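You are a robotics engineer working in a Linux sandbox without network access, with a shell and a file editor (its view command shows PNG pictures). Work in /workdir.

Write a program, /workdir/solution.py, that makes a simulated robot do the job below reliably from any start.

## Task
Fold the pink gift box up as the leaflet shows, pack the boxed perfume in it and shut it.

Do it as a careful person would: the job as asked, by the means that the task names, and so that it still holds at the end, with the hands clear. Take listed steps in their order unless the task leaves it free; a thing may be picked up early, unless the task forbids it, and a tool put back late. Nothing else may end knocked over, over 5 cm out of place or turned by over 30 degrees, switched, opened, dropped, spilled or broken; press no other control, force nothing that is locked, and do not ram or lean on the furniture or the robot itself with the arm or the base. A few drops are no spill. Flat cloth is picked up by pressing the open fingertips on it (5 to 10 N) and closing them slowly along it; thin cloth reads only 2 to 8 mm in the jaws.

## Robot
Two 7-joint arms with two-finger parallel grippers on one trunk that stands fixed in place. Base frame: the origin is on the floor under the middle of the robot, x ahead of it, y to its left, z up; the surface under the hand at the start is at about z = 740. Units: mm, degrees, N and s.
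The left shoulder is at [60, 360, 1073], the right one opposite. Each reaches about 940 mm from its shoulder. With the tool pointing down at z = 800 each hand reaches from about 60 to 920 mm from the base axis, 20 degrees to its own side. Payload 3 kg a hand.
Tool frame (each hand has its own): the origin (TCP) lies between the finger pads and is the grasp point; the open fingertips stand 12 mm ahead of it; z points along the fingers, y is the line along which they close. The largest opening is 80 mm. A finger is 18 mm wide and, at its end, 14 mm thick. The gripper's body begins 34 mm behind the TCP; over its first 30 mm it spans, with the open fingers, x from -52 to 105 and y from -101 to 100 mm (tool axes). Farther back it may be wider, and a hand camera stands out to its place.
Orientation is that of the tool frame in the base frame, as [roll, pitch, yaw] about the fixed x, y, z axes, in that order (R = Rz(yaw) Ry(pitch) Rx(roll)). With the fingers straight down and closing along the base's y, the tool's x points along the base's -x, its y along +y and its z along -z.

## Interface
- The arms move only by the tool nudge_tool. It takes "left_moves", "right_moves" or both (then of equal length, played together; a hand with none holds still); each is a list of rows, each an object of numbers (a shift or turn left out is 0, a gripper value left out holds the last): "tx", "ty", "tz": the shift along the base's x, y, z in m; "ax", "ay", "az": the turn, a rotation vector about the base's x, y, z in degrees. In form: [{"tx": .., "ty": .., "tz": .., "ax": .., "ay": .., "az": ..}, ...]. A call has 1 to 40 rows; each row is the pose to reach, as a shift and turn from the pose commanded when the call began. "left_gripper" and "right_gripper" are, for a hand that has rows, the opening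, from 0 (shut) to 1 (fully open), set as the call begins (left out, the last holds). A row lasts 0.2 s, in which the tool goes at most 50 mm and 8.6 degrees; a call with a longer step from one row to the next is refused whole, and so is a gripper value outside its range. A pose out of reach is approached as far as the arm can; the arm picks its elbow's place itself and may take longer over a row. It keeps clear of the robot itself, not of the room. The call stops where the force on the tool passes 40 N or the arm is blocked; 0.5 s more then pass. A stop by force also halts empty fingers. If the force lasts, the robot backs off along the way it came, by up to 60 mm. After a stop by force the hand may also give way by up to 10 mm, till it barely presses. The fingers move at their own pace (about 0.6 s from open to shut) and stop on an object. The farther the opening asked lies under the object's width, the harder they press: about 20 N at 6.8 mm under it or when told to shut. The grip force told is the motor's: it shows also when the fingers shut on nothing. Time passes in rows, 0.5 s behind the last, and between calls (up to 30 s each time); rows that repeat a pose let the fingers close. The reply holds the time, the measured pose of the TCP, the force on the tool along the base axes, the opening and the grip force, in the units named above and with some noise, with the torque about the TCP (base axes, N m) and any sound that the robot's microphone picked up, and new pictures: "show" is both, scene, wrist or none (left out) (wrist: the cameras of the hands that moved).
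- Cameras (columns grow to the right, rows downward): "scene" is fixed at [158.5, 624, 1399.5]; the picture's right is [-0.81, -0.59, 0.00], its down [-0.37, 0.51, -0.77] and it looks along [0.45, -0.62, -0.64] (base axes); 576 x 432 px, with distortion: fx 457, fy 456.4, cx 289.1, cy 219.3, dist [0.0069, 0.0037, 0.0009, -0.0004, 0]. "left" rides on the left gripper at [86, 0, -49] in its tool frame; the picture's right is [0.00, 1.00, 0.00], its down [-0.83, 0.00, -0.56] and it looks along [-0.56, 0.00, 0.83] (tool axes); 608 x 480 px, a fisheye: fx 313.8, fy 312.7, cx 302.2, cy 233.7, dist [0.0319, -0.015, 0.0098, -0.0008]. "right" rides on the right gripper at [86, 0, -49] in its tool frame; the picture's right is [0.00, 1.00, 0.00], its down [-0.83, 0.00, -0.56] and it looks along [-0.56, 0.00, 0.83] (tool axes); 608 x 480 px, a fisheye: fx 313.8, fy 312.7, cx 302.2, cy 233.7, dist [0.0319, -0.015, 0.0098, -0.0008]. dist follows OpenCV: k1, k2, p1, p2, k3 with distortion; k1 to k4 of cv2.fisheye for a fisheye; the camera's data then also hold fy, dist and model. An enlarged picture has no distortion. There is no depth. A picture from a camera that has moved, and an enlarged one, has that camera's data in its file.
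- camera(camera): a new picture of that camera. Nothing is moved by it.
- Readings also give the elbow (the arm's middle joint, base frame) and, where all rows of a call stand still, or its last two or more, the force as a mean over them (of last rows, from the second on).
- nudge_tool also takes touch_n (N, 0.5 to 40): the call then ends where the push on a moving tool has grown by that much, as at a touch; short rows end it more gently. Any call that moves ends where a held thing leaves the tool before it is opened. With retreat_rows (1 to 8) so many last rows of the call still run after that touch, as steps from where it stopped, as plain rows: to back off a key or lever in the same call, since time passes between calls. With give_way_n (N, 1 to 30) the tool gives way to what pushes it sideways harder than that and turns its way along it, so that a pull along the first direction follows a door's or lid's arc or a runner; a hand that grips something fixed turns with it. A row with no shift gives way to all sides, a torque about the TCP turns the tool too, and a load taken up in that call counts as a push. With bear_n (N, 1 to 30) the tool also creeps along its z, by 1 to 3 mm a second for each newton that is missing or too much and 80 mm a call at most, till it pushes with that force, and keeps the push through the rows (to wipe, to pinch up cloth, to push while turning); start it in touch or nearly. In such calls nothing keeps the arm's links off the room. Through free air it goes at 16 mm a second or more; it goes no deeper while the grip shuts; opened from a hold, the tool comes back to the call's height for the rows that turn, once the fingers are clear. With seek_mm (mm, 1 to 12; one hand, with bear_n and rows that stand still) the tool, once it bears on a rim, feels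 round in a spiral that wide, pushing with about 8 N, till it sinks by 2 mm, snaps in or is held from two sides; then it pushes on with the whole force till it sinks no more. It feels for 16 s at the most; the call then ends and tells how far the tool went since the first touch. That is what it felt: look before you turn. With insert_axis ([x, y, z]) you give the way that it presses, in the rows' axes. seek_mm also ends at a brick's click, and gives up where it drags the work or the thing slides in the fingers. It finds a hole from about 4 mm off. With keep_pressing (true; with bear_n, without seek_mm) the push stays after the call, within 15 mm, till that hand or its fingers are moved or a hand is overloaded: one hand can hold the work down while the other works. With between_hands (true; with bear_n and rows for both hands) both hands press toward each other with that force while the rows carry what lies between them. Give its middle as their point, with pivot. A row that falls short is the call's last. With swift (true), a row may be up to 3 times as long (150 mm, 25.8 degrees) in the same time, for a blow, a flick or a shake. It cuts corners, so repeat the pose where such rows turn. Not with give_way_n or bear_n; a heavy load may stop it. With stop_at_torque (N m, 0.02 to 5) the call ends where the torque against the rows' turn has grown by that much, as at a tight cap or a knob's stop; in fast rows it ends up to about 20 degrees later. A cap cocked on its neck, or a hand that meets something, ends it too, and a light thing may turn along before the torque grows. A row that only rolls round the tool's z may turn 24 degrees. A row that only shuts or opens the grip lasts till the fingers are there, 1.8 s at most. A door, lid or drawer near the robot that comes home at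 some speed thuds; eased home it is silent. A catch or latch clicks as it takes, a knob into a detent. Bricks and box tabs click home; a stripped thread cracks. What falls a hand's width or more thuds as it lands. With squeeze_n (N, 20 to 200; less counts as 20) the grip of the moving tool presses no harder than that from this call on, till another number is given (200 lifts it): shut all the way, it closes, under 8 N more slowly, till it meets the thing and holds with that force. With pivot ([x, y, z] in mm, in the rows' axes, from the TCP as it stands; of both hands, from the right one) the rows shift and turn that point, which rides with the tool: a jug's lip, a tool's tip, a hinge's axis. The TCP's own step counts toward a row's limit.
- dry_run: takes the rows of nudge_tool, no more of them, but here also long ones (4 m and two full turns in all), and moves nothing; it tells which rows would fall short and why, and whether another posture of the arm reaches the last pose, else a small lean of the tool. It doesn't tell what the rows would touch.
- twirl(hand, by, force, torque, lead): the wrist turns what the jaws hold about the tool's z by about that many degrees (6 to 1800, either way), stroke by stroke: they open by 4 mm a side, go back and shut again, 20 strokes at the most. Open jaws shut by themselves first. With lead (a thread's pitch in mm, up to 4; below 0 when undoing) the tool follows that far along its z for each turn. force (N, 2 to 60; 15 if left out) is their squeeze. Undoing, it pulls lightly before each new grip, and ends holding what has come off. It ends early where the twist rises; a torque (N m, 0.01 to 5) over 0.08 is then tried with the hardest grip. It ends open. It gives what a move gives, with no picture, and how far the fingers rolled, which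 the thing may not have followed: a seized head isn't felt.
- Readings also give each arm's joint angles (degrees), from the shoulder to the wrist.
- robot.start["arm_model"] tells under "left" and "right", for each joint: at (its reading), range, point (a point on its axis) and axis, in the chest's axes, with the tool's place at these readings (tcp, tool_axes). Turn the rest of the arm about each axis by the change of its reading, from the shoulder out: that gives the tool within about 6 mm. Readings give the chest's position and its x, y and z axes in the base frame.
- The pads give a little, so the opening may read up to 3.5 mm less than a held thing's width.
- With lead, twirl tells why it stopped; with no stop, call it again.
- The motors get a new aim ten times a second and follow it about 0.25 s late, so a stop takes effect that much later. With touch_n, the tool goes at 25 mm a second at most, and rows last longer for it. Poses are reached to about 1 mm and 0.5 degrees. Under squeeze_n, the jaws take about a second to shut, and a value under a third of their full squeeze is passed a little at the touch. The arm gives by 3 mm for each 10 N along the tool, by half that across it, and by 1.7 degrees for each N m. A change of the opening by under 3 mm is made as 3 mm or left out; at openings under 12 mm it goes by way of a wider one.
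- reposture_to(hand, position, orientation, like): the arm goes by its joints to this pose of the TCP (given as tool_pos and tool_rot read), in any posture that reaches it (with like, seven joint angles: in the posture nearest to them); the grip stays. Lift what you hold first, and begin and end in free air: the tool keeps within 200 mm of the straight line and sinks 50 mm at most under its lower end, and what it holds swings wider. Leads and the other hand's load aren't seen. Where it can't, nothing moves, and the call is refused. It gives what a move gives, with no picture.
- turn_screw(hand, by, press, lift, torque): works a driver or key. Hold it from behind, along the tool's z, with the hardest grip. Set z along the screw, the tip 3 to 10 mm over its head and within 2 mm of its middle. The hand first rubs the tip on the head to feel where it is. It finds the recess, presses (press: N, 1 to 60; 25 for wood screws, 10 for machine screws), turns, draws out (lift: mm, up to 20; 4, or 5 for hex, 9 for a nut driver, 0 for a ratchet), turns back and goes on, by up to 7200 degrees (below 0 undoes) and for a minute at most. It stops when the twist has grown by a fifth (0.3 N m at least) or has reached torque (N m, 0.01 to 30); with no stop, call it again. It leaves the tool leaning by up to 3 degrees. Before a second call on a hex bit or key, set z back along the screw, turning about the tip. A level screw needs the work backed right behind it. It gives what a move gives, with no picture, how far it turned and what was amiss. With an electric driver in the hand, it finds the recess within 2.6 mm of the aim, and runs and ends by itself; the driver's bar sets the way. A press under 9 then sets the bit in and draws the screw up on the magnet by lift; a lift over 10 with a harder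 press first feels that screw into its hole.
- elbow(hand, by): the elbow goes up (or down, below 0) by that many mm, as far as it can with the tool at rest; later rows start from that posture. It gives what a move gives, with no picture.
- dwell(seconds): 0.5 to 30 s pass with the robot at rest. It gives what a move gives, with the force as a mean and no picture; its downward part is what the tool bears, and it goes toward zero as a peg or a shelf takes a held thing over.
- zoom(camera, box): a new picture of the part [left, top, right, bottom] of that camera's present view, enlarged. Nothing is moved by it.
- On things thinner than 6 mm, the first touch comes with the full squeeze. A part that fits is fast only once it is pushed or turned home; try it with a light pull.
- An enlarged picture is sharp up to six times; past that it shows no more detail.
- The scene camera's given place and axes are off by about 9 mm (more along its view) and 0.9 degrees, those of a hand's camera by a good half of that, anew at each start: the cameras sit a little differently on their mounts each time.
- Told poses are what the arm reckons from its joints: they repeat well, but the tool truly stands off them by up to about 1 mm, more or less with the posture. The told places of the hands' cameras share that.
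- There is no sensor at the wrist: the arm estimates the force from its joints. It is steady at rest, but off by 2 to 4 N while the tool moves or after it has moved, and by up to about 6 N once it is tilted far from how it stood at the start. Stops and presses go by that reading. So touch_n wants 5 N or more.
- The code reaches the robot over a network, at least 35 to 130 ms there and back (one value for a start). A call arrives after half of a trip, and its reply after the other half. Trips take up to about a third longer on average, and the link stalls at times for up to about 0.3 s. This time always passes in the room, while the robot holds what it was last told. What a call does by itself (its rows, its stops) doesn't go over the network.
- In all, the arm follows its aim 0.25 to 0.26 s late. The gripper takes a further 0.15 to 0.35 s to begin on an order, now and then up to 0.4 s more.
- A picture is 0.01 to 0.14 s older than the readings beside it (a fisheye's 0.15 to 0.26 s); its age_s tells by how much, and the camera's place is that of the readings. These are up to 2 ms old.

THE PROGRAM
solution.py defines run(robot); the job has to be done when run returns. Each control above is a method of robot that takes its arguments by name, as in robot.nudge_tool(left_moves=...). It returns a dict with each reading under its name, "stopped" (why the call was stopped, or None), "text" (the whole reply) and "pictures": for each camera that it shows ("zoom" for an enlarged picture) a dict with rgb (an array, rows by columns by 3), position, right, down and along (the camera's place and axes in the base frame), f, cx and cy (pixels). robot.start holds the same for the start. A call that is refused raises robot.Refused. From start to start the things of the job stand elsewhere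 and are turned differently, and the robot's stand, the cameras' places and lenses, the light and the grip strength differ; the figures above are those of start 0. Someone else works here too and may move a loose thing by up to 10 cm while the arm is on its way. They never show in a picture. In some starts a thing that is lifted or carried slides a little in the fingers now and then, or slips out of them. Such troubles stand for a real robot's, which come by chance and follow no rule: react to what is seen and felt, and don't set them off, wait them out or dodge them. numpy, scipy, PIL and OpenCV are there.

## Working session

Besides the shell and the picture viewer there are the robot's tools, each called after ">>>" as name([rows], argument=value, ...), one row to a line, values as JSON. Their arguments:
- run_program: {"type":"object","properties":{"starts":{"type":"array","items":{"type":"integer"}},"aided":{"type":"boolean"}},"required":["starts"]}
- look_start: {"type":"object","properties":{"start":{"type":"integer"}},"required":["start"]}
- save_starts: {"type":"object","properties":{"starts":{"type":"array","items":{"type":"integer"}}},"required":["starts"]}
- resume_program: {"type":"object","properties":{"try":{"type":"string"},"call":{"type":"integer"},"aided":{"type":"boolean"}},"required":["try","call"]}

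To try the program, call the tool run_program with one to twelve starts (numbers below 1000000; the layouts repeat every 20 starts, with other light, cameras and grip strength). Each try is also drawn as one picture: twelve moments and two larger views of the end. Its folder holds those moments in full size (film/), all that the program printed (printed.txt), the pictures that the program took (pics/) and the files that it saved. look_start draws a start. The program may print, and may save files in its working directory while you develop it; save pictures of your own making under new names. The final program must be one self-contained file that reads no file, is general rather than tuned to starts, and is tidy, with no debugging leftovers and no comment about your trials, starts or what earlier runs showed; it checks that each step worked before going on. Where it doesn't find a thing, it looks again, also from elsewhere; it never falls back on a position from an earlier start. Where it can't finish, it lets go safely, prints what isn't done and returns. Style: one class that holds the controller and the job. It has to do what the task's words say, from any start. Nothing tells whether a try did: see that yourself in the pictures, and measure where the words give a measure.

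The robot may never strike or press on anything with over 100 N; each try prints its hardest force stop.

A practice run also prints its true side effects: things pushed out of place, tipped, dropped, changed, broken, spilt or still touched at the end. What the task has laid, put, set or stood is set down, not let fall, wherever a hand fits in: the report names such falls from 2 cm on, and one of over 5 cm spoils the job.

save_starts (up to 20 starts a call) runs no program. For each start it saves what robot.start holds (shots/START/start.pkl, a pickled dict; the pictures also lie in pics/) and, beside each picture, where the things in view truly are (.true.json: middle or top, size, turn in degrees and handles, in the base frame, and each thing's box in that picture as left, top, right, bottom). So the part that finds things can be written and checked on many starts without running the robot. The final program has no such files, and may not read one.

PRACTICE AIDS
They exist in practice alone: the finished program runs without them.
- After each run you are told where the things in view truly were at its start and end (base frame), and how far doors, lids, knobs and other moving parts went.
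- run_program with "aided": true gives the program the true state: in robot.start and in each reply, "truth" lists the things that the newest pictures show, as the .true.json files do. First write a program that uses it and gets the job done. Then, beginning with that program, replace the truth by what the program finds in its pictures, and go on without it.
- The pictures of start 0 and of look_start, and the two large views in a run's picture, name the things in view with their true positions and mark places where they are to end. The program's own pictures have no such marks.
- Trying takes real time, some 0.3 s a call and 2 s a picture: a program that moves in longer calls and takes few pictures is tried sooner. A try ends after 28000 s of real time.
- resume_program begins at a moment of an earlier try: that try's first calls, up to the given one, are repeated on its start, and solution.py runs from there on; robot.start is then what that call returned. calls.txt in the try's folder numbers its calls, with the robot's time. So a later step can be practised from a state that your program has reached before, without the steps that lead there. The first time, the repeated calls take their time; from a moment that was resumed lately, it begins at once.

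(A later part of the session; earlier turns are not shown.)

>>> run_program(starts=[6,7,12,13,15,16,17,5], aided=true)

```text
start 6: the program ran to its end; ended at 625 s after 361 calls; force stops 2, the hardest at 48 N; side effects: none; picture: runs/043_start6/film.png
truly, at the start (base frame, mm): pink gift box middle [367.0, 229.0, 741.0], turned -74.0 degrees; boxed perfume middle [421.0, -158.0, 756.0], turned -41.0 degrees; pink gift box inside top [371.0, 230.0, 743.0], turned -74.0 degrees; pink gift box left lid wing middle [499.0, 368.0, 741.0], turned to 0.0 degrees (shut 90.0, open 0.0); pink gift box right inner wall middle [417.0, 54.0, 741.0], turned to 0.0 degrees (shut 90.0, open 0.0); pink gift box left back ear middle [416.0, 356.0, 741.0], turned to 0.0 degrees (shut 90.0, open 0.0); pink gift box right wall top middle [409.0, 85.0, 741.0], turned to 0.0 degrees (shut 90.0, open 0.0); pink gift box left inner wall middle [318.0, 403.0, 741.0], turned to 0.0 degrees (shut 90.0, open 0.0); pink gift box right outer wall middle [400.0, 116.0, 741.0], turned to -0.0 degrees (shut 90.0, open 0.0); pink gift box left wall top middle [326.0, 373.0, 741.0], turned to 0.0 degrees (shut 90.0, open 0.0); pink gift box lid middle [526.0, 274.0, 741.0], turned to -0.0 degrees (shut 90.0, open 0.0); pink gift box tuck flap middle [600.0, 295.0, 741.0], turned to -0.0 degrees (shut 90.0, open 0.0); pink gift box right back ear middle [476.0, 147.0, 741.0], turned to 0.0 degrees (shut 90.0, open 0.0); pink gift box left outer wall middle [335.0, 342.0, 741.0], turned to -0.0 degrees (shut 90.0, open 0.0); pink gift box back wall middle [447.0, 252.0, 741.0], turned to -0.0 degrees (shut 90.0, open 0.0); pink gift box right front ear middle [319.0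, 102.0, 741.0], turned to -0.0 degrees (shut 90.0, open 0.0)
truly, at the end (base frame, mm): pink gift box middle [489.0, 81.0, 742.0], turned -90.0 degrees; boxed perfume middle [491.0, 81.0, 759.0], turned -91.0 degrees; pink gift box inside top [493.0, 81.0, 743.0], turned -90.0 degrees; pink gift box right wall top middle [489.0, -4.0, 800.0], turned to 87.7 degrees (shut 90.0, open 0.0); pink gift box right lid wing middle [576.0, 6.0, 847.0], turned to 94.1 degrees (shut 90.0, open 0.0); pink gift box left lid wing middle [576.0, 157.0, 847.0], turned to 93.3 degrees (shut 90.0, open 0.0); pink gift box left wall top middle [489.0, 166.0, 799.0], turned to 94.9 degrees (shut 90.0, open 0.0); pink gift box right outer wall middle [489.0, -8.0, 771.0], turned to 89.5 degrees (shut 90.0, open 0.0); pink gift box right inner wall middle [489.0, -1.0, 771.0], turned to 91.5 degrees (shut 90.0, open 0.0); pink gift box left outer wall middle [489.0, 169.0, 771.0], turned to 89.5 degrees (shut 90.0, open 0.0); pink gift box right back ear middle [520.0, -4.0, 770.0], turned to 89.5 degrees (shut 90.0, open 0.0); pink gift box left inner wall middle [489.0, 162.0, 770.0], turned to 84.5 degrees (shut 90.0, open 0.0); pink gift box tuck flap middle [623.0, 81.0, 882.0], turned to 73.2 degrees (shut 90.0, open 0.0); pink gift box lid middle [587.0, 81.0, 829.0], turned to -55.2 degrees (shut 90.0, open 0.0); pink gift box front wall middle [435.0, 81.0, 770.0], turned to 89.4 degrees (shut 90.0, open 0.0); pink gift box back wall middle [543.0, 81.0, 771.0], turned to 89.0 degrees (shut 90.0, open 0.0)
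truly, parts that move: pink gift box left lid wing turns from 90 (shut) to 0 (open) degrees: 0 at the start, 0 to 163 on the way, 93.3 at the end; pink gift box right inner wall turns from 90 (shut) to 0 (open) degrees: 0 at the start, 0 to 116.9 on the way, 91.5 at the end; pink gift box left back ear turns from 90 (shut) to 0 (open) degrees: 0 at the start, -18.5 to 142.1 on the way, 89.5 at the end; pink gift box right wall top turns from 90 (shut) to 0 (open) degrees: 0 at the start, -0.2 to 89.3 on the way, 87.7 at the end; pink gift box left inner wall turns from 90 (shut) to 0 (open) degrees: 0 at the start, 0 to 109.4 on the way, 84.5 at the end; pink gift box right outer wall turns from 90 (shut) to 0 (open) degrees: -0 at the start, -0.6 to 90.5 on the way, 89.5 at the end; pink gift box left wall top turns from 90 (shut) to 0 (open) degrees: 0 at the start, -0.2 to 99.4 on the way, 94.9 at the end; pink gift box lid turns from 90 (shut) to 0 (open) degrees: -0 at the start, -92.8 to 10.4 on the way, -55.2 at the end
Broken off: stopped in row 2 (right hand): the force on the tool passed its limit at 40 N (the readings are from after the stop); the commanded pose is now the measured one
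FAILED bring_to_work_place 0 call 68
Broken off: stopped in row 3 (right hand): the force on the tool passed its limit at 48 N (the readings are from after the stop); the commanded pose is now the measured one
FAILED bring_to_work_place 1 call 81
Broken off: stopped in row 14 (right hand): the force on the tool changed by as much as was asked; the commanded pose now lies on the row's line, as far along as the tool got
FAILED pack_perfume 0 call 326
Broken off: stopped in row 3 (right hand): the force on the tool changed by as much as was asked; the commanded pose now lies on the row's line, as far along as the tool got
FAILED pack_perfume 1 call 342
Broken off: stopped in row 3 (right hand): the force on the tool changed by as much as was asked; the commanded pose now lies on the row's line, as far along as the tool got
FAILED pack_perfume 2 call 358
Not done: pack the perfume; shut the lid

start 7: the program ran to its end; ended at 576 s after 311 calls; force stops 0; side effects: none; picture: runs/043_start7/film.png
truly, at the start (base frame, mm): pink gift box middle [431.0, 168.0, 741.0], turned -133.0 degrees; boxed perfume middle [458.0, -166.0, 756.0], turned -88.0 degrees; pink gift box inside top [434.0, 165.0, 743.0], turned -133.0 degrees; pink gift box right lid wing middle [483.0, -17.0, 741.0], turned to 0.0 degrees (shut 90.0, open 0.0); pink gift box tuck flap middle [607.0, 1.0, 741.0], turned to -0.0 degrees (shut 90.0, open 0.0); pink gift box left front ear middle [446.0, 303.0, 741.0], turned to -0.0 degrees (shut 90.0, open 0.0); pink gift box lid middle [550.0, 55.0, 741.0], turned to -0.0 degrees (shut 90.0, open 0.0); pink gift box right back ear middle [416.0, 33.0, 741.0], turned to 0.0 degrees (shut 90.0, open 0.0); pink gift box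 front wall middle [371.0, 224.0, 741.0], turned to 0.0 degrees (shut 90.0, open 0.0); pink gift box left outer wall middle [512.0, 253.0, 741.0], turned to -0.0 degrees (shut 90.0, open 0.0); pink gift box left wall top middle [534.0, 277.0, 741.0], turned to 0.0 degrees (shut 90.0, open 0.0); pink gift box left inner wall middle [556.0, 300.0, 741.0], turned to 0.0 degrees (shut 90.0, open 0.0); pink gift box back wall middle [491.0, 110.0, 741.0], turned to -0.0 degrees (shut 90.0, open 0.0); pink gift box left back ear middle [565.0, 191.0, 741.0], turned to 0.0 degrees (shut 90.0, open 0.0); pink gift box right front ear middle [297.0, 145.0, 741.0], turned to -0.0 degrees (shut 90.0, open 0.0); pink gift box right wall top middle [328.0, 59.0, 741.0], turned to 0.0 degrees (shut 90.0, open 0.0)
truly, at the end (base frame, mm): pink gift box right wall top middle [479.0, -13.0, 800.0], turned to 88.1 degrees (shut 90.0, open 0.0); pink gift box left wall top middle [485.0, 158.0, 799.0], turned to 95.1 degrees (shut 90.0, open 0.0); pink gift box right outer wall middle [479.0, -16.0, 771.0], turned to 89.5 degrees (shut 90.0, open 0.0); pink gift box right lid wing middle [480.0, -3.0, 776.0], turned to 94.5 degrees (shut 90.0, open 0.0); pink gift box right inner wall middle [479.0, -9.0, 771.0], turned to 91.2 degrees (shut 90.0, open 0.0); pink gift box left outer wall middle [485.0, 161.0, 771.0], turned to 89.6 degrees (shut 90.0, open 0.0); pink gift box left inner wall middle [485.0, 154.0, 770.0], turned to 84.8 degrees (shut 90.0, open 0.0); pink gift box left lid wing middle [486.0, 148.0, 776.0], turned to 94.6 degrees (shut 90.0, open 0.0); pink gift box lid middle [483.0, 73.0, 797.0], turned to 91.5 degrees (shut 90.0, open 0.0); pink gift box front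 wall middle [428.0, 75.0, 770.0], turned to 89.5 degrees (shut 90.0, open 0.0); pink gift box tuck flap middle [431.0, 74.0, 770.0], turned to 88.1 degrees (shut 90.0, open 0.0); pink gift box back wall middle [535.0, 71.0, 771.0], turned to 90.9 degrees (shut 90.0, open 0.0); gift box leaflet middle [880.0, 244.0, 873.0], turned -85.0 degrees; blue lead middle [559.0, -467.0, 742.0]; blue plug middle [667.0, -444.0, 745.0], turned -96.0 degrees
truly, parts that move: pink gift box right lid wing turns from 90 (shut) to 0 (open) degrees: 0 at the start, -0.1 to 161.9 on the way, 94.5 at the end; pink gift box tuck flap turns from 90 (shut) to 0 (open) degrees: -0 at the start, -6.5 to 126.8 on the way, 88.1 at the end; pink gift box left front ear turns from 90 (shut) to 0 (open) degrees: -0 at the start, -16.5 to 146.8 on the way, 89.5 at the end; pink gift box lid turns from 90 (shut) to 0 (open) degrees: -0 at the start, -92.9 to 91.5 on the way, 91.5 at the end; pink gift box right back ear turns from 90 (shut) to 0 (open) degrees: 0 at the start, -18.2 to 143.6 on the way, 89.5 at the end; pink gift box front wall turns from 90 (shut) to 0 (open) degrees: 0 at the start, 0 to 144 on the way, 89.5 at the end; pink gift box left outer wall turns from 90 (shut) to 0 (open) degrees: -0 at the start, -0 to 90.4 on the way, 89.6 at the end; pink gift box left wall top turns from 90 (shut) to 0 (open) degrees: 0 at the start, -0.2 to 99.3 on the way, 95.1 at the end
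The perfume is packed and the box is shut.

start 12: the program ran to its end; ended at 579 s after 324 calls; force stops 1, the hardest at 40 N; side effects: none; picture: runs/043_start12/film.png
truly, at the start (base frame, mm): pink gift box middle [472.0, 172.0, 741.0], turned -41.0 degrees; boxed perfume middle [552.0, -180.0, 756.0], turned 123.0 degrees; pink gift box inside top [474.0, 175.0, 743.0], turned -41.0 degrees; pink gift box left lid wing middle [505.0, 361.0, 741.0], turned to 0.0 degrees (shut 90.0, open 0.0); pink gift box lid middle [579.0, 296.0, 741.0], turned to -0.0 degrees (shut 90.0, open 0.0); pink gift box back wall middle [526.0, 235.0, 741.0], turned to -0.0 degrees (shut 90.0, open 0.0); pink gift box left back ear middle [443.0, 305.0, 741.0], turned to 0.0 degrees (shut 90.0, open 0.0); pink gift box right front ear middle [501.0, 39.0, 741.0], turned to -0.0 degrees (shut 90.0, open 0.0); pink gift box tuck flap middle [630.0, 355.0, 741.0], turned to -0.0 degrees (shut 90.0, open 0.0); pink gift box left outer wall middle [383.0, 249.0, 741.0], turned to -0.0 degrees (shut 90.0, open 0.0); pink gift box right lid wing middle [654.0, 233.0, 741.0], turned to 0.0 degrees (shut 90.0, open 0.0); pink gift box left wall top middle [358.0, 270.0, 741.0], turned to 0.0 degrees (shut 90.0, open 0.0); pink gift box right inner wall middle [609.0, 53.0, 741.0], turned to 0.0 degrees (shut 90.0, open 0.0); pink gift box right back ear middle [607.0, 163.0, 741.0], turned to 0.0 degrees (shut 90.0, open 0.0); pink gift box right wall top middle [585.0, 74.0, 741.0], turned to 0.0 degrees (shut 90.0, open 0.0); pink gift box left inner wall middle [334.0, 290.0, 741.0], turned to 0.0 degrees (shut 90.0, open 0.0)
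truly, at the end (base frame, mm): pink gift box right wall top middle [481.0, -11.0, 800.0], turned to 88.5 degrees (shut 90.0, open 0.0); pink gift box left wall top middle [481.0, 159.0, 799.0], turned to 95.1 degrees (shut 90.0, open 0.0); pink gift box right outer wall middle [481.0, -15.0, 771.0], turned to 89.5 degrees (shut 90.0, open 0.0); pink gift box right lid wing middle [482.0, -2.0, 776.0], turned to 93.0 degrees (shut 90.0, open 0.0); pink gift box right inner wall middle [481.0, -7.0, 771.0], turned to 90.7 degrees (shut 90.0, open 0.0); pink gift box left outer wall middle [481.0, 163.0, 771.0], turned to 89.6 degrees (shut 90.0, open 0.0); pink gift box left inner wall middle [481.0, 156.0, 770.0], turned to 84.8 degrees (shut 90.0, open 0.0); pink gift box left lid wing middle [482.0, 149.0, 776.0], turned to 94.8 degrees (shut 90.0, open 0.0); pink gift box lid middle [482.0, 74.0, 797.0], turned to 91.5 degrees (shut 90.0, open 0.0); pink gift box tuck flap middle [430.0, 74.0, 770.0], turned to 88.0 degrees (shut 90.0, open 0.0); pink gift box front wall middle [427.0, 74.0, 770.0], turned to 89.7 degrees (shut 90.0, open 0.0); pink gift box back wall middle [535.0, 74.0, 771.0], turned to 90.7 degrees (shut 90.0, open 0.0); gift box leaflet middle [863.0, 155.0, 873.0], turned -102.0 degrees
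truly, parts that move: pink gift box left lid wing turns from 90 (shut) to 0 (open) degrees: 0 at the start, -0.1 to 163.4 on the way, 94.8 at the end; pink gift box lid turns from 90 (shut) to 0 (open) degrees: -0 at the start, -90.5 to 91.5 on the way, 91.5 at the end; pink gift box back wall turns from 90 (shut) to 0 (open) degrees: -0 at the start, -0.4 to 144.6 on the way, 90.7 at the end; pink gift box left back ear turns from 90 (shut) to 0 (open) degrees: 0 at the start, -18.5 to 143.5 on the way, 89.5 at the end; pink gift box right front ear turns from 90 (shut) to 0 (open) degrees: -0 at the start, -14.8 to 146.1 on the way, 89.5 at the end; pink gift box tuck flap turns from 90 (shut) to 0 (open) degrees: -0 at the start, -6.5 to 125.1 on the way, 88 at the end; pink gift box left outer wall turns from 90 (shut) to 0 (open) degrees: -0 at the start, -0 to 90.4 on the way, 89.6 at the end; pink gift box right lid wing turns from 90 (shut) to 0 (open) degrees: 0 at the start, 0 to 169 on the way, 93 at the end
The perfume is packed and the box is shut.

start 13: the program ran to its end; ended at 603 s after 338 calls; force stops 0; side effects: none; picture: runs/043_start13/film.png
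truly, at the start (base frame, mm): pink gift box middle [387.0, 72.0, 741.0], turned -86.0 degrees; boxed perfume middle [418.0, -208.0, 756.0], turned -101.0 degrees; pink gift box inside top [391.0, 73.0, 743.0], turned -86.0 degrees; pink gift box left lid wing middle [545.0, 181.0, 741.0], turned to 0.0 degrees (shut 90.0, open 0.0); pink gift box left back ear middle [461.0, 186.0, 741.0], turned to 0.0 degrees (shut 90.0, open 0.0); pink gift box lid middle [551.0, 83.0, 741.0], turned to -0.0 degrees (shut 90.0, open 0.0); pink gift box back wall middle [470.0, 78.0, 741.0], turned to -0.0 degrees (shut 90.0, open 0.0); pink gift box left outer wall middle [379.0, 190.0, 741.0], turned to -0.0 degrees (shut 90.0, open 0.0); pink gift box left wall top middle [377.0, 222.0, 741.0], turned to 0.0 degrees (shut 90.0, open 0.0); pink gift box tuck flap middle [629.0, 88.0, 741.0], turned to -0.0 degrees (shut 90.0, open 0.0); pink gift box left inner wall middle [375.0, 254.0, 741.0], turned to 0.0 degrees (shut 90.0, open 0.0); pink gift box right inner wall middle [399.0, -109.0, 741.0], turned to 0.0 degrees (shut 90.0, open 0.0); pink gift box right back ear middle [476.0, -31.0, 741.0], turned to 0.0 degrees (shut 90.0, open 0.0); pink gift box right lid wing middle [558.0, -15.0, 741.0], turned to 0.0 degrees (shut 90.0, open 0.0); pink gift box right wall top middle [397.0, -77.0, 741.0], turned to 0.0 degrees (shut 90.0, open 0.0); pink gift box right outer wall middle [395.0, -45.0, 741.0], turned to -0.0 degrees (shut 90.0, open 0.0)
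truly, at the end (base frame, mm): pink gift box right wall top middle [483.0, -11.0, 800.0], turned to 86.7 degrees (shut 90.0, open 0.0); pink gift box left wall top middle [486.0, 159.0, 799.0], turned to 95.1 degrees (shut 90.0, open 0.0); pink gift box right outer wall middle [483.0, -15.0, 771.0], turned to 89.5 degrees (shut 90.0, open 0.0); pink gift box right lid wing middle [484.0, -2.0, 776.0], turned to 93.9 degrees (shut 90.0, open 0.0); pink gift box right inner wall middle [483.0, -7.0, 771.0], turned to 92.6 degrees (shut 90.0, open 0.0); pink gift box left outer wall middle [486.0, 162.0, 771.0], turned to 89.5 degrees (shut 90.0, open 0.0); pink gift box left inner wall middle [486.0, 155.0, 770.0], turned to 84.3 degrees (shut 90.0, open 0.0); pink gift box left lid wing middle [487.0, 149.0, 776.0], turned to 94.3 degrees (shut 90.0, open 0.0); pink gift box lid middle [485.0, 74.0, 797.0], turned to 91.5 degrees (shut 90.0, open 0.0); pink gift box tuck flap middle [433.0, 75.0, 770.0], turned to 88.1 degrees (shut 90.0, open 0.0); pink gift box front wall middle [430.0, 75.0, 770.0], turned to 89.7 degrees (shut 90.0, open 0.0); pink gift box back wall middle [538.0, 73.0, 771.0], turned to 90.8 degrees (shut 90.0, open 0.0); gift box leaflet middle [805.0, 215.0, 873.0], turned -88.0 degrees; purple pyjama top middle [822.0, -306.0, 784.0], its own corners (two of the hem, then the upper outer ends) [[916.0, -304.0, 743.0], [811.0, -324.0, 742.0], [911.0, -183.0, 752.0], [887.0, -370.0, 741.0]], the middle of its top edge [714.0, -267.0, 744.0], 12% lying open; blue lead middle [526.0, -505.0, 742.0]
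truly, parts that move: pink gift box left lid wing turns from 90 (shut) to 0 (open) degrees: 0 at the start, 0 to 162.4 on the way, 94.3 at the end; pink gift box left back ear turns from 90 (shut) to 0 (open) degrees: 0 at the start, -17.8 to 142.9 on the way, 89.5 at the end; pink gift box lid turns from 90 (shut) to 0 (open) degrees: -0 at the start, -92.3 to 91.5 on the way, 91.5 at the end; pink gift box back wall turns from 90 (shut) to 0 (open) degrees: -0 at the start, -0.6 to 144.3 on the way, 90.8 at the end; pink gift box left outer wall turns from 90 (shut) to 0 (open) degrees: -0 at the start, -0.3 to 90.4 on the way, 89.5 at the end; pink gift box left wall top turns from 90 (shut) to 0 (open) degrees: 0 at the start, -0.2 to 99 on the way, 95.1 at the end; pink gift box tuck flap turns from 90 (shut) to 0 (open) degrees: -0 at the start, -5.9 to 145.6 on the way, 88.1 at the end; pink gift box left inner wall turns from 90 (shut) to 0 (open) degrees: 0 at the start, 0 to 109 on the way, 84.3 at the end
FAILED shut_lid 0 call 311
The perfume is packed and the box is shut.

start 15: the program ran to its end; ended at 709 s after 406 calls; force stops 3, the hardest at 40 N; side effects: none; picture: runs/043_start15/film.png
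truly, at the start (base frame, mm): pink gift box middle [438.0, 256.0, 741.0], turned -55.0 degrees; boxed perfume middle [534.0, -200.0, 756.0], turned -38.0 degrees; pink gift box inside top [441.0, 259.0, 743.0], turned -55.0 degrees; pink gift box right inner wall middle [543.0, 108.0, 741.0], turned to 0.0 degrees (shut 90.0, open 0.0); pink gift box left outer wall middle [369.0, 352.0, 741.0], turned to -0.0 degrees (shut 90.0, open 0.0); pink gift box left wall top middle [351.0, 378.0, 741.0], turned to 0.0 degrees (shut 90.0, open 0.0); pink gift box left back ear middle [441.0, 392.0, 741.0], turned to 0.0 degrees (shut 90.0, open 0.0); pink gift box left inner wall middle [332.0, 404.0, 741.0], turned to 0.0 degrees (shut 90.0, open 0.0); pink gift box left front ear middle [308.0, 297.0, 741.0], turned to -0.0 degrees (shut 90.0, open 0.0); pink gift box right wall top middle [525.0, 134.0, 741.0], turned to 0.0 degrees (shut 90.0, open 0.0); pink gift box back wall middle [505.0, 305.0, 741.0], turned to -0.0 degrees (shut 90.0, open 0.0); pink gift box front wall middle [370.0, 208.0, 741.0], turned to 0.0 degrees (shut 90.0, open 0.0); pink gift box right outer wall middle [506.0, 161.0, 741.0], turned to -0.0 degrees (shut 90.0, open 0.0); pink gift box left lid wing middle [515.0, 432.0, 741.0], turned to 0.0 degrees (shut 90.0, open 0.0); pink gift box right front ear middle [434.0, 120.0, 741.0], turned to -0.0 degrees (shut 90.0, open 0.0); pink gift box right back ear middle [567.0, 215.0, 741.0], turned to 0.0 degrees (shut 90.0, open 0.0)
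truly, at the end (base frame, mm): pink gift box right wall top middle [477.0, -7.0, 800.0], turned to 88.3 degrees (shut 90.0, open 0.0); pink gift box left wall top middle [485.0, 163.0, 799.0], turned to 95.0 degrees (shut 90.0, open 0.0); pink gift box right outer wall middle [477.0, -11.0, 771.0], turned to 89.5 degrees (shut 90.0, open 0.0); pink gift box right lid wing middle [479.0, 2.0, 776.0], turned to 93.8 degrees (shut 90.0, open 0.0); pink gift box right inner wall middle [477.0, -3.0, 771.0], turned to 91.0 degrees (shut 90.0, open 0.0); pink gift box left outer wall middle [485.0, 166.0, 771.0], turned to 89.5 degrees (shut 90.0, open 0.0); pink gift box left inner wall middle [485.0, 159.0, 770.0], turned to 84.2 degrees (shut 90.0, open 0.0); pink gift box left lid wing middle [486.0, 153.0, 776.0], turned to 94.4 degrees (shut 90.0, open 0.0); pink gift box lid middle [482.0, 78.0, 797.0], turned to 91.5 degrees (shut 90.0, open 0.0); pink gift box tuck flap middle [430.0, 80.0, 770.0], turned to 88.0 degrees (shut 90.0, open 0.0); pink gift box front wall middle [427.0, 80.0, 770.0], turned to 89.7 degrees (shut 90.0, open 0.0); pink gift box back wall middle [535.0, 75.0, 771.0], turned to 90.7 degrees (shut 90.0, open 0.0); gift box leaflet middle [875.0, 231.0, 873.0], turned -82.0 degrees
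truly, parts that move: pink gift box right inner wall turns from 90 (shut) to 0 (open) degrees: 0 at the start, 0 to 116.1 on the way, 91 at the end; pink gift box left outer wall turns from 90 (shut) to 0 (open) degrees: -0 at the start, -0.1 to 90.4 on the way, 89.5 at the end; pink gift box left wall top turns from 90 (shut) to 0 (open) degrees: 0 at the start, -0.2 to 99.1 on the way, 95 at the end; pink gift box left back ear turns from 90 (shut) to 0 (open) degrees: 0 at the start, -19.6 to 143.2 on the way, 89.5 at the end; pink gift box left inner wall turns from 90 (shut) to 0 (open) degrees: 0 at the start, 0 to 109.2 on the way, 84.2 at the end; pink gift box left front ear turns from 90 (shut) to 0 (open) degrees: -0 at the start, -15.8 to 147.2 on the way, 89.5 at the end; pink gift box right wall top turns from 90 (shut) to 0 (open) degrees: 0 at the start, -0.2 to 89.6 on the way, 88.3 at the end; pink gift box back wall turns from 90 (shut) to 0 (open) degrees: -0 at the start, -0.8 to 145 on the way, 90.7 at the end
Broken off: stopped in row 13 (right hand): the force on the tool passed its limit at 40 N (the readings are from after the stop); the commanded pose is now the measured one
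FAILED lift_walls 0 call 54
FAILED lift_walls 1 call 67
Broken off: stopped in row 2 (right hand): the force on the tool passed its limit at 40 N (the readings are from after the stop); the commanded pose is now the measured one
FAILED bring_to_work_place 0 call 103
Broken off: stopped in row 10 (right hand): the force on the tool passed its limit at 40 N (the readings are from after the stop); the commanded pose is now the measured one
FAILED fold_side_wall(1,) 0 call 229
FAILED shut_lid 0 call 385
The perfume is packed and the box is shut.

start 16: the program ran to its end; ended at 620 s after 333 calls; force stops 0; side effects: none; picture: runs/043_start16/film.png
truly, at the start (base frame, mm): pink gift box middle [496.0, 251.0, 741.0], turned -138.0 degrees; boxed perfume middle [490.0, -116.0, 756.0], turned 56.0 degrees; pink gift box inside top [499.0, 248.0, 743.0], turned -138.0 degrees; pink gift box right lid wing middle [535.0, 63.0, 741.0], turned to 0.0 degrees (shut 90.0, open 0.0); pink gift box right back ear middle [471.0, 118.0, 741.0], turned to 0.0 degrees (shut 90.0, open 0.0); pink gift box left front ear middle [521.0, 385.0, 741.0], turned to -0.0 degrees (shut 90.0, open 0.0); pink gift box front wall middle [440.0, 312.0, 741.0], turned to 0.0 degrees (shut 90.0, open 0.0); pink gift box tuck flap middle [659.0, 72.0, 741.0], turned to -0.0 degrees (shut 90.0, open 0.0); pink gift box right inner wall middle [362.0, 129.0, 741.0], turned to 0.0 degrees (shut 90.0, open 0.0); pink gift box lid middle [607.0, 129.0, 741.0], turned to -0.0 degrees (shut 90.0, open 0.0); pink gift box right wall top middle [385.0, 150.0, 741.0], turned to 0.0 degrees (shut 90.0, open 0.0); pink gift box right outer wall middle [409.0, 172.0, 741.0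], turned to -0.0 degrees (shut 90.0, open 0.0); pink gift box left outer wall middle [583.0, 330.0, 741.0], turned to -0.0 degrees (shut 90.0, open 0.0); pink gift box left wall top middle [607.0, 352.0, 741.0], turned to 0.0 degrees (shut 90.0, open 0.0); pink gift box left inner wall middle [630.0, 373.0, 741.0], turned to 0.0 degrees (shut 90.0, open 0.0); pink gift box back wall middle [552.0, 190.0, 741.0], turned to -0.0 degrees (shut 90.0, open 0.0)
truly, at the end (base frame, mm): pink gift box middle [481.0, 71.0, 742.0], turned -92.0 degrees; pink gift box right wall top middle [477.0, -14.0, 800.0], turned to 87.9 degrees (shut 90.0, open 0.0); pink gift box left wall top middle [484.0, 156.0, 799.0], turned to 95.1 degrees (shut 90.0, open 0.0); pink gift box right outer wall middle [477.0, -18.0, 771.0], turned to 89.5 degrees (shut 90.0, open 0.0); pink gift box right lid wing middle [478.0, -5.0, 776.0], turned to 94.1 degrees (shut 90.0, open 0.0); pink gift box right inner wall middle [477.0, -10.0, 771.0], turned to 91.4 degrees (shut 90.0, open 0.0); pink gift box left outer wall middle [484.0, 159.0, 771.0], turned to 89.6 degrees (shut 90.0, open 0.0); pink gift box left inner wall middle [484.0, 152.0, 770.0], turned to 84.9 degrees (shut 90.0, open 0.0); pink gift box left lid wing middle [485.0, 146.0, 776.0], turned to 94.9 degrees (shut 90.0, open 0.0); pink gift box lid middle [481.0, 71.0, 797.0], turned to 91.5 degrees (shut 90.0, open 0.0); pink gift box front wall middle [427.0, 73.0, 770.0], turned to 89.4 degrees (shut 90.0, open 0.0); pink gift box tuck flap middle [429.0, 73.0, 769.0], turned to 88.1 degrees (shut 90.0, open 0.0); pink gift box back wall middle [534.0, 69.0, 771.0], turned to 91.0 degrees (shut 90.0, open 0.0); gift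 box leaflet middle [851.0, 266.0, 873.0], turned -87.0 degrees; blue lead middle [661.0, -382.0, 742.0]; blue plug middle [764.0, -344.0, 745.0], turned -88.0 degrees
truly, parts that move: pink gift box right lid wing turns from 90 (shut) to 0 (open) degrees: 0 at the start, -0.2 to 163.5 on the way, 94.1 at the end; pink gift box right back ear turns from 90 (shut) to 0 (open) degrees: 0 at the start, -19.8 to 143.2 on the way, 89.5 at the end; pink gift box left front ear turns from 90 (shut) to 0 (open) degrees: -0 at the start, -15 to 147.1 on the way, 89.5 at the end; pink gift box front wall turns from 90 (shut) to 0 (open) degrees: 0 at the start, 0 to 143.6 on the way, 89.4 at the end; pink gift box tuck flap turns from 90 (shut) to 0 (open) degrees: -0 at the start, -5.1 to 127 on the way, 88.1 at the end; pink gift box right inner wall turns from 90 (shut) to 0 (open) degrees: 0 at the start, 0 to 113.9 on the way, 91.4 at the end; pink gift box lid turns from 90 (shut) to 0 (open) degrees: -0 at the start, -92.8 to 91.5 on the way, 91.5 at the end; pink gift box right wall top turns from 90 (shut) to 0 (open) degrees: 0 at the start, -0.2 to 89.4 on the way, 87.9 at the end
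The perfume is packed and the box is shut.

start 17: the program ran to its end; ended at 531 s after 298 calls; force stops 0; side effects: none; picture: runs/043_start17/film.png
truly, at the start (base frame, mm): pink gift box middle [597.0, 159.0, 741.0], turned -85.0 degrees; boxed perfume middle [672.0, -133.0, 756.0], turned 69.0 degrees; pink gift box inside top [601.0, 159.0, 743.0], turned -85.0 degrees; pink gift box right inner wall middle [612.0, -22.0, 741.0], turned to 0.0 degrees (shut 90.0, open 0.0); pink gift box right wall top middle [609.0, 10.0, 741.0], turned to 0.0 degrees (shut 90.0, open 0.0); pink gift box right back ear middle [687.0, 58.0, 741.0], turned to 0.0 degrees (shut 90.0, open 0.0); pink gift box right outer wall middle [607.0, 42.0, 741.0], turned to -0.0 degrees (shut 90.0, open 0.0); pink gift box left outer wall middle [587.0, 276.0, 741.0], turned to -0.0 degrees (shut 90.0, open 0.0); pink gift box left wall top middle [585.0, 308.0, 741.0], turned to 0.0 degrees (shut 90.0, open 0.0); pink gift box left inner wall middle [582.0, 340.0, 741.0], turned to 0.0 degrees (shut 90.0, open 0.0); pink gift box left back ear middle [669.0, 274.0, 741.0], turned to 0.0 degrees (shut 90.0, open 0.0); pink gift box left front ear middle [507.0, 261.0, 741.0], turned to -0.0 degrees (shut 90.0, open 0.0); pink gift box right lid wing middle [769.0, 75.0, 741.0], turned to 0.0 degrees (shut 90.0, open 0.0); pink gift box right front ear middle [524.0, 44.0, 741.0], turned to -0.0 degrees (shut 90.0, open 0.0); pink gift box back wall middle [680.0, 166.0, 741.0], turned to -0.0 degrees (shut 90.0, open 0.0); pink gift box left lid wing middle [753.0, 270.0, 741.0], turned to 0.0 degrees (shut 90.0, open 0.0)
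truly, at the end (base frame, mm): pink gift box right wall top middle [533.0, -10.0, 800.0], turned to 87.6 degrees (shut 90.0, open 0.0); pink gift box left wall top middle [540.0, 160.0, 799.0], turned to 95.1 degrees (shut 90.0, open 0.0); pink gift box right outer wall middle [532.0, -14.0, 771.0], turned to 89.5 degrees (shut 90.0, open 0.0); pink gift box right lid wing middle [534.0, -1.0, 776.0], turned to 93.9 degrees (shut 90.0, open 0.0); pink gift box right inner wall middle [533.0, -7.0, 771.0], turned to 91.7 degrees (shut 90.0, open 0.0); pink gift box left outer wall middle [540.0, 163.0, 771.0], turned to 89.6 degrees (shut 90.0, open 0.0); pink gift box left inner wall middle [540.0, 156.0, 770.0], turned to 84.9 degrees (shut 90.0, open 0.0); pink gift box left lid wing middle [541.0, 150.0, 776.0], turned to 94.9 degrees (shut 90.0, open 0.0); pink gift box lid middle [537.0, 75.0, 797.0], turned to 91.5 degrees (shut 90.0, open 0.0); pink gift box tuck flap middle [485.0, 77.0, 770.0], turned to 88.0 degrees (shut 90.0, open 0.0); pink gift box front wall middle [482.0, 77.0, 770.0], turned to 89.7 degrees (shut 90.0, open 0.0); pink gift box back wall middle [590.0, 72.0, 771.0], turned to 90.7 degrees (shut 90.0, open 0.0)
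truly, parts that move: pink gift box right inner wall turns from 90 (shut) to 0 (open) degrees: 0 at the start, 0 to 116.5 on the way, 91.7 at the end; pink gift box right wall top turns from 90 (shut) to 0 (open) degrees: 0 at the start, -0.2 to 89.6 on the way, 87.6 at the end; pink gift box right back ear turns from 90 (shut) to 0 (open) degrees: 0 at the start, -19 to 143.6 on the way, 89.5 at the end; pink gift box right outer wall turns from 90 (shut) to 0 (open) degrees: -0 at the start, -0.5 to 90.4 on the way, 89.5 at the end; pink gift box left outer wall turns from 90 (shut) to 0 (open) degrees: -0 at the start, -0 to 90.5 on the way, 89.6 at the end; pink gift box left wall top turns from 90 (shut) to 0 (open) degrees: 0 at the start, -0.2 to 98.8 on the way, 95.1 at the end; pink gift box left inner wall turns from 90 (shut) to 0 (open) degrees: 0 at the start, 0 to 108.6 on the way, 84.9 at the end; pink gift box left back ear turns from 90 (shut) to 0 (open) degrees: 0 at the start, -19 to 142.6 on the way, 89.5 at the end
The perfume is packed and the box is shut.

start 5: the program ran to its end; ended at 555 s after 302 calls; force stops 0; side effects: none; picture: runs/043_start5/film.png
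truly, at the start (base frame, mm): pink gift box middle [534.0, 7.0, 741.0], turned -116.0 degrees; boxed perfume middle [543.0, -266.0, 756.0], turned -115.0 degrees; pink gift box inside top [537.0, 5.0, 743.0], turned -116.0 degrees; pink gift box left inner wall middle [612.0, 171.0, 741.0], turned to 0.0 degrees (shut 90.0, open 0.0); pink gift box left wall top middle [598.0, 142.0, 741.0], turned to 0.0 degrees (shut 90.0, open 0.0); pink gift box left outer wall middle [584.0, 113.0, 741.0], turned to -0.0 degrees (shut 90.0, open 0.0); pink gift box left back ear middle [654.0, 70.0, 741.0], turned to 0.0 degrees (shut 90.0, open 0.0); pink gift box left front ear middle [507.0, 140.0, 741.0], turned to -0.0 degrees (shut 90.0, open 0.0); pink gift box left lid wing middle [725.0, 25.0, 741.0], turned to 0.0 degrees (shut 90.0, open 0.0); pink gift box back wall middle [609.0, -29.0, 741.0], turned to -0.0 degrees (shut 90.0, open 0.0); pink gift box front wall middle [459.0, 43.0, 741.0], turned to 0.0 degrees (shut 90.0, open 0.0); gift box leaflet middle [913.0, 93.0, 873.0], turned -82.0 degrees; pink gift box right inner wall middle [455.0, -157.0, 741.0], turned to 0.0 degrees (shut 90.0, open 0.0); pink gift box right back ear middle [560.0, -126.0, 741.0], turned to 0.0 degrees (shut 90.0, open 0.0); pink gift box right wall top middle [469.0, -128.0, 741.0], turned to 0.0 degrees (shut 90.0, open 0.0); pink gift box lid middle [682.0, -64.0, 741.0], turned to -0.0 degrees (shut 90.0, open 0.0)
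truly, at the end (base frame, mm): pink gift box right wall top middle [475.0, -2.0, 800.0], turned to 87.7 degrees (shut 90.0, open 0.0); pink gift box left wall top middle [494.0, 167.0, 799.0], turned to 95.0 degrees (shut 90.0, open 0.0); pink gift box right outer wall middle [475.0, -6.0, 771.0], turned to 89.5 degrees (shut 90.0, open 0.0); pink gift box right lid wing middle [477.0, 7.0, 776.0], turned to 93.2 degrees (shut 90.0, open 0.0); pink gift box right inner wall middle [476.0, 1.0, 771.0], turned to 91.6 degrees (shut 90.0, open 0.0); pink gift box left outer wall middle [495.0, 170.0, 771.0], turned to 89.6 degrees (shut 90.0, open 0.0); pink gift box left inner wall middle [494.0, 163.0, 770.0], turned to 84.7 degrees (shut 90.0, open 0.0); pink gift box left lid wing middle [494.0, 157.0, 776.0], turned to 94.4 degrees (shut 90.0, open 0.0); pink gift box lid middle [485.0, 82.0, 797.0], turned to 91.5 degrees (shut 90.0, open 0.0); pink gift box front wall middle [431.0, 89.0, 770.0], turned to 89.4 degrees (shut 90.0, open 0.0); pink gift box tuck flap middle [434.0, 88.0, 769.0], turned to 88.1 degrees (shut 90.0, open 0.0); pink gift box back wall middle [538.0, 76.0, 771.0], turned to 91.0 degrees (shut 90.0, open 0.0)
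truly, parts that move: pink gift box left inner wall turns from 90 (shut) to 0 (open) degrees: 0 at the start, 0 to 107.3 on the way, 84.7 at the end; pink gift box left wall top turns from 90 (shut) to 0 (open) degrees: 0 at the start, -0.2 to 99.3 on the way, 95 at the end; pink gift box left outer wall turns from 90 (shut) to 0 (open) degrees: -0 at the start, -0.1 to 90.4 on the way, 89.6 at the end; pink gift box left back ear turns from 90 (shut) to 0 (open) degrees: 0 at the start, -22.9 to 142.8 on the way, 89.5 at the end; pink gift box left front ear turns from 90 (shut) to 0 (open) degrees: -0 at the start, -16.5 to 154.5 on the way, 89.5 at the end; pink gift box left lid wing turns from 90 (shut) to 0 (open) degrees: 0 at the start, 0 to 167.5 on the way, 94.4 at the end; pink gift box back wall turns from 90 (shut) to 0 (open) degrees: -0 at the start, -0.6 to 146.3 on the way, 91 at the end; pink gift box front wall turns from 90 (shut) to 0 (open) degrees: 0 at the start, 0 to 144 on the way, 89.4 at the end
The perfume is packed and the box is shut.
```

```bash
cd /workdir; c(){ cut -c1-${1:-170}; }; f(){ sed 's/lt=9[0-9] //; s/rt=8[6-9] //; s/li=8[3-6] //; s/ri=9[0-3] //; s/STOP stopped in//; s/; the commanded pose[^|]*//'; }; echo S6; sed -n '/## bring_to_work_place 0/,/## fold_front_wall/p' runs/043_start6/log.txt | grep -v "stand_by\|swing" | f | c; sed -n '/## pack_perfume 0/,$p' runs/043_start6/log.txt | grep -v "stand_by\|swing\|let_go\|hold_rim\|release" | f | c 200| head -20
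```

```text
S6
## bring_to_work_place 0
[58] slide:530 t=106 L p=-175,-1,182 o=0.0 F=-0,-0,1 R p=175,-0,182 o=40.0 F=1,0,1 |  | d=0,0,0
[61] slide:535 t=109 L p=-175,0,15 o=0.0 F=-1,-1,13 R p=175,-0,15 o=0.0 F=3,-2,10 | B=47 | d=-0,-0,0
[62] slide:539 t=110 L p=-156,-59,16 o=0.0 F=1,-0,-1 R p=194,-74,15 o=0.0 F=1,-2,0  row 2 (right hand):  at 40 N  | B=46 | d=19,-65,-3
[63] let_go:629 t=112 L p=-155,-59,16 o=20.0 F=2,-0,-1 | F=29 | d=19,-64,-3
[64] let_go:631 t=115 L p=-155,-59,270 o=20.0 F=1,0,-3 | F=29 B=46 | d=19,-64,-3
[66] let_go:629 t=118 R p=194,-74,15 o=20.0 F=-0,-1,0 | F=29 B=46 | d=19,-64,-3
[67] let_go:631 t=121 R p=194,-74,270 o=20.0 F=1,-1,0 |  | d=19,-64,-3
   q l -93,48,106,146,-53,64,-14 sw=49 r -66,36,98,137,-44,58,-4 sw=37 place 487,72,-90
## FAILED
## bring_to_work_place 1
[71] slide:530 t=125 L p=-175,1,183 o=0.0 F=0,0,-1 R p=174,-0,182 o=54.8 F=0,0,0 |  | d=0,0,0
[74] slide:535 t=127 L p=-174,-1,15 o=0.0 F=-3,-0,12 R p=175,-0,15 o=0.0 F=4,-0,10 | B=46 | d=-0,-0,0
[75] slide:539 t=128 L p=-156,-52,15 o=0.0 F=0,1,1 R p=193,-69,15 o=0.0 F=1,-0,1  row 3 (right hand):  at 48 N  | F=29 | d=18,-60,-4
[76] let_go:629 t=130 L p=-156,-52,16 o=20.0 F=0,-1,1 | F=29 | d=18,-59,-4
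[77] let_go:631 t=133 L p=-156,-52,270 o=20.0 F=1,1,-4 | F=29 B=46 | d=18,-59,-4
[79] let_go:629 t=136 R p=193,-69,15 o=20.0 F=2,-0,1 | F=29 B=46 | d=18,-59,-4
[80] let_go:631 t=140 R p=194,-69,270 o=20.0 F=1,-1,1 |  | d=17,-59,-4
   q l -94,46,107,146,-52,63,-15 sw=46 r -67,33,99,138,-41,56,-6 sw=34 place 487,72,-90
## FAILED
## bring_to_work_place 2
[84] slide:530 t=143 L p=-174,-0,182 o=0.0 F=-1,-0,-0 R p=175,0,182 o=52.0 F=1,-0,1 |  | d=0,0,0
[87] slide:535 t=146 L p=-176,0,15 o=0.0 F=-0,0,10 R p=175,0,15 o=0.0 F=3,-1,11 | B=46 | d=0,-0,-0
[88] slide:539 t=149 L p=-175,-1,15 o=0.0 F=0,-4,9 R p=175,-2,15 o=0.0 F=4,-9,15 | B=44 | d=2,-4,-1
[89] slide:540 t=150 L p=-175,0,52 o=0.0 F=0,-1,-3 R p=176,-0,51 o=0.0 F=1,-1,1 | B=44 | d=2,-4,-1
[90] slide:530 t=152 L p=-175,0,182 o=0.0 F=-0,2,-1 R p=175,-1,181 o=0.0 F=0,-0,1 |  | d=-0,2,-1
   q l -81,45,94,144,-57,57,-35 sw=46 r -52,36,84,135,-48,52,-25 sw=36 place 482,70,-91
## fold_front_wall 0
## pack_perfume 0
[311] grasp_perfume:608 t=555 L F=-0,-0,21 R p=355,-19,142 o=76.0 F=-1,-1,1 | LID=-55 TUCK=74 lw=93 | d=0,0,0
[313] grasp_perfume:608 t=557 L F=0,-0,19 R p=356,-19,72 o=76.0 F=0,-0,2 | LID=-55 TUCK=74 lw=93 | d=0,0,0
[315] grasp_perfume:615 t=559 L F=2,-2,19 R p=356,-18,27 o=76.0 F=-0,-0,1 | LID=-55 TUCK=74 lw=93 | d=0,0,0
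[316] grasp_perfume:616 t=563 L F=1,-2,18 R p=355,-18,27 o=44.8 F=0,-1,1 | LID=-55 TUCK=74 lw=93 | d=0,0,0
[318] pack_perfume:458 t=568 L F=0,-2,19 R p=10,-12,99 o=44.8 F=1,-1,1 | LID=-55 lw=93 | d=0,0,0
[319] pack_perfume:458 t=568 L F=-0,-2,19 R p=1,2,99 o=44.8 F=1,-1,-0 | LID=-55 lw=93 rw=94 | d=0,0,0
[321] pack_perfume:461 t=572 L F=0,1,19 R p=0,2,36 o=44.8 F=-0,0,1  row 14 (right hand): the force on the tool changed by as much as was asked| LID=-75 | d=-0,0,0
   q l -86,36,66,137,43,67,42 sw=33 r -61,56,99,136,-59,71,9 sw=57 place 487,77,-91
## FAILED
## pack_perfume 1
[333] grasp_perfume:608 t=589 L F=4,2,18 R p=2,2,142 o=75.6 F=0,1,2 | LID=-55 TUCK=73 lw=93 rw=94 | d=0,0,0
[335] grasp_perfume:608 t=590 L F=3,2,19 R p=0,2,72 o=75.6 F=-0,-2,1 | LID=-55 | d=-0,0,0
[337] grasp_perfume:615 t=591 L F=4,2,20 R p=-0,2,71 o=75.6 F=1,-1,2  row 3 (right hand): the force on the tool changed by as much as was asked| LID=-55 | d=-0,0,0
   q l -87,35,66,138,44,67,41 sw=32 r -61,56,98,135,-59,71,8 sw=57 place 488,78,-91
## FAILED
## pack_perfume 2
[349] grasp_perfume:608 t=608 L F=2,-0,22 R p=1,1,141 o=75.6 F=1,-1,1 | LID=-55 TUCK=73 lw=93 rw=94 | d=-0,-0,-0
[351] grasp_perfume:608 t=609 L F=3,2,18 R p=-0,3,73 o=75.6 F=2,-1,5 | LID=-55 | d=-1,0,0
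[353] grasp_perfume:615 t=610 L F=3,2,23 R p=-1,4,73 o=75.6 F=1,-1,6  row 3 (right hand): the force on the tool changed by as much as was asked| B=88 LID=-55 | d=-1,0,0
```

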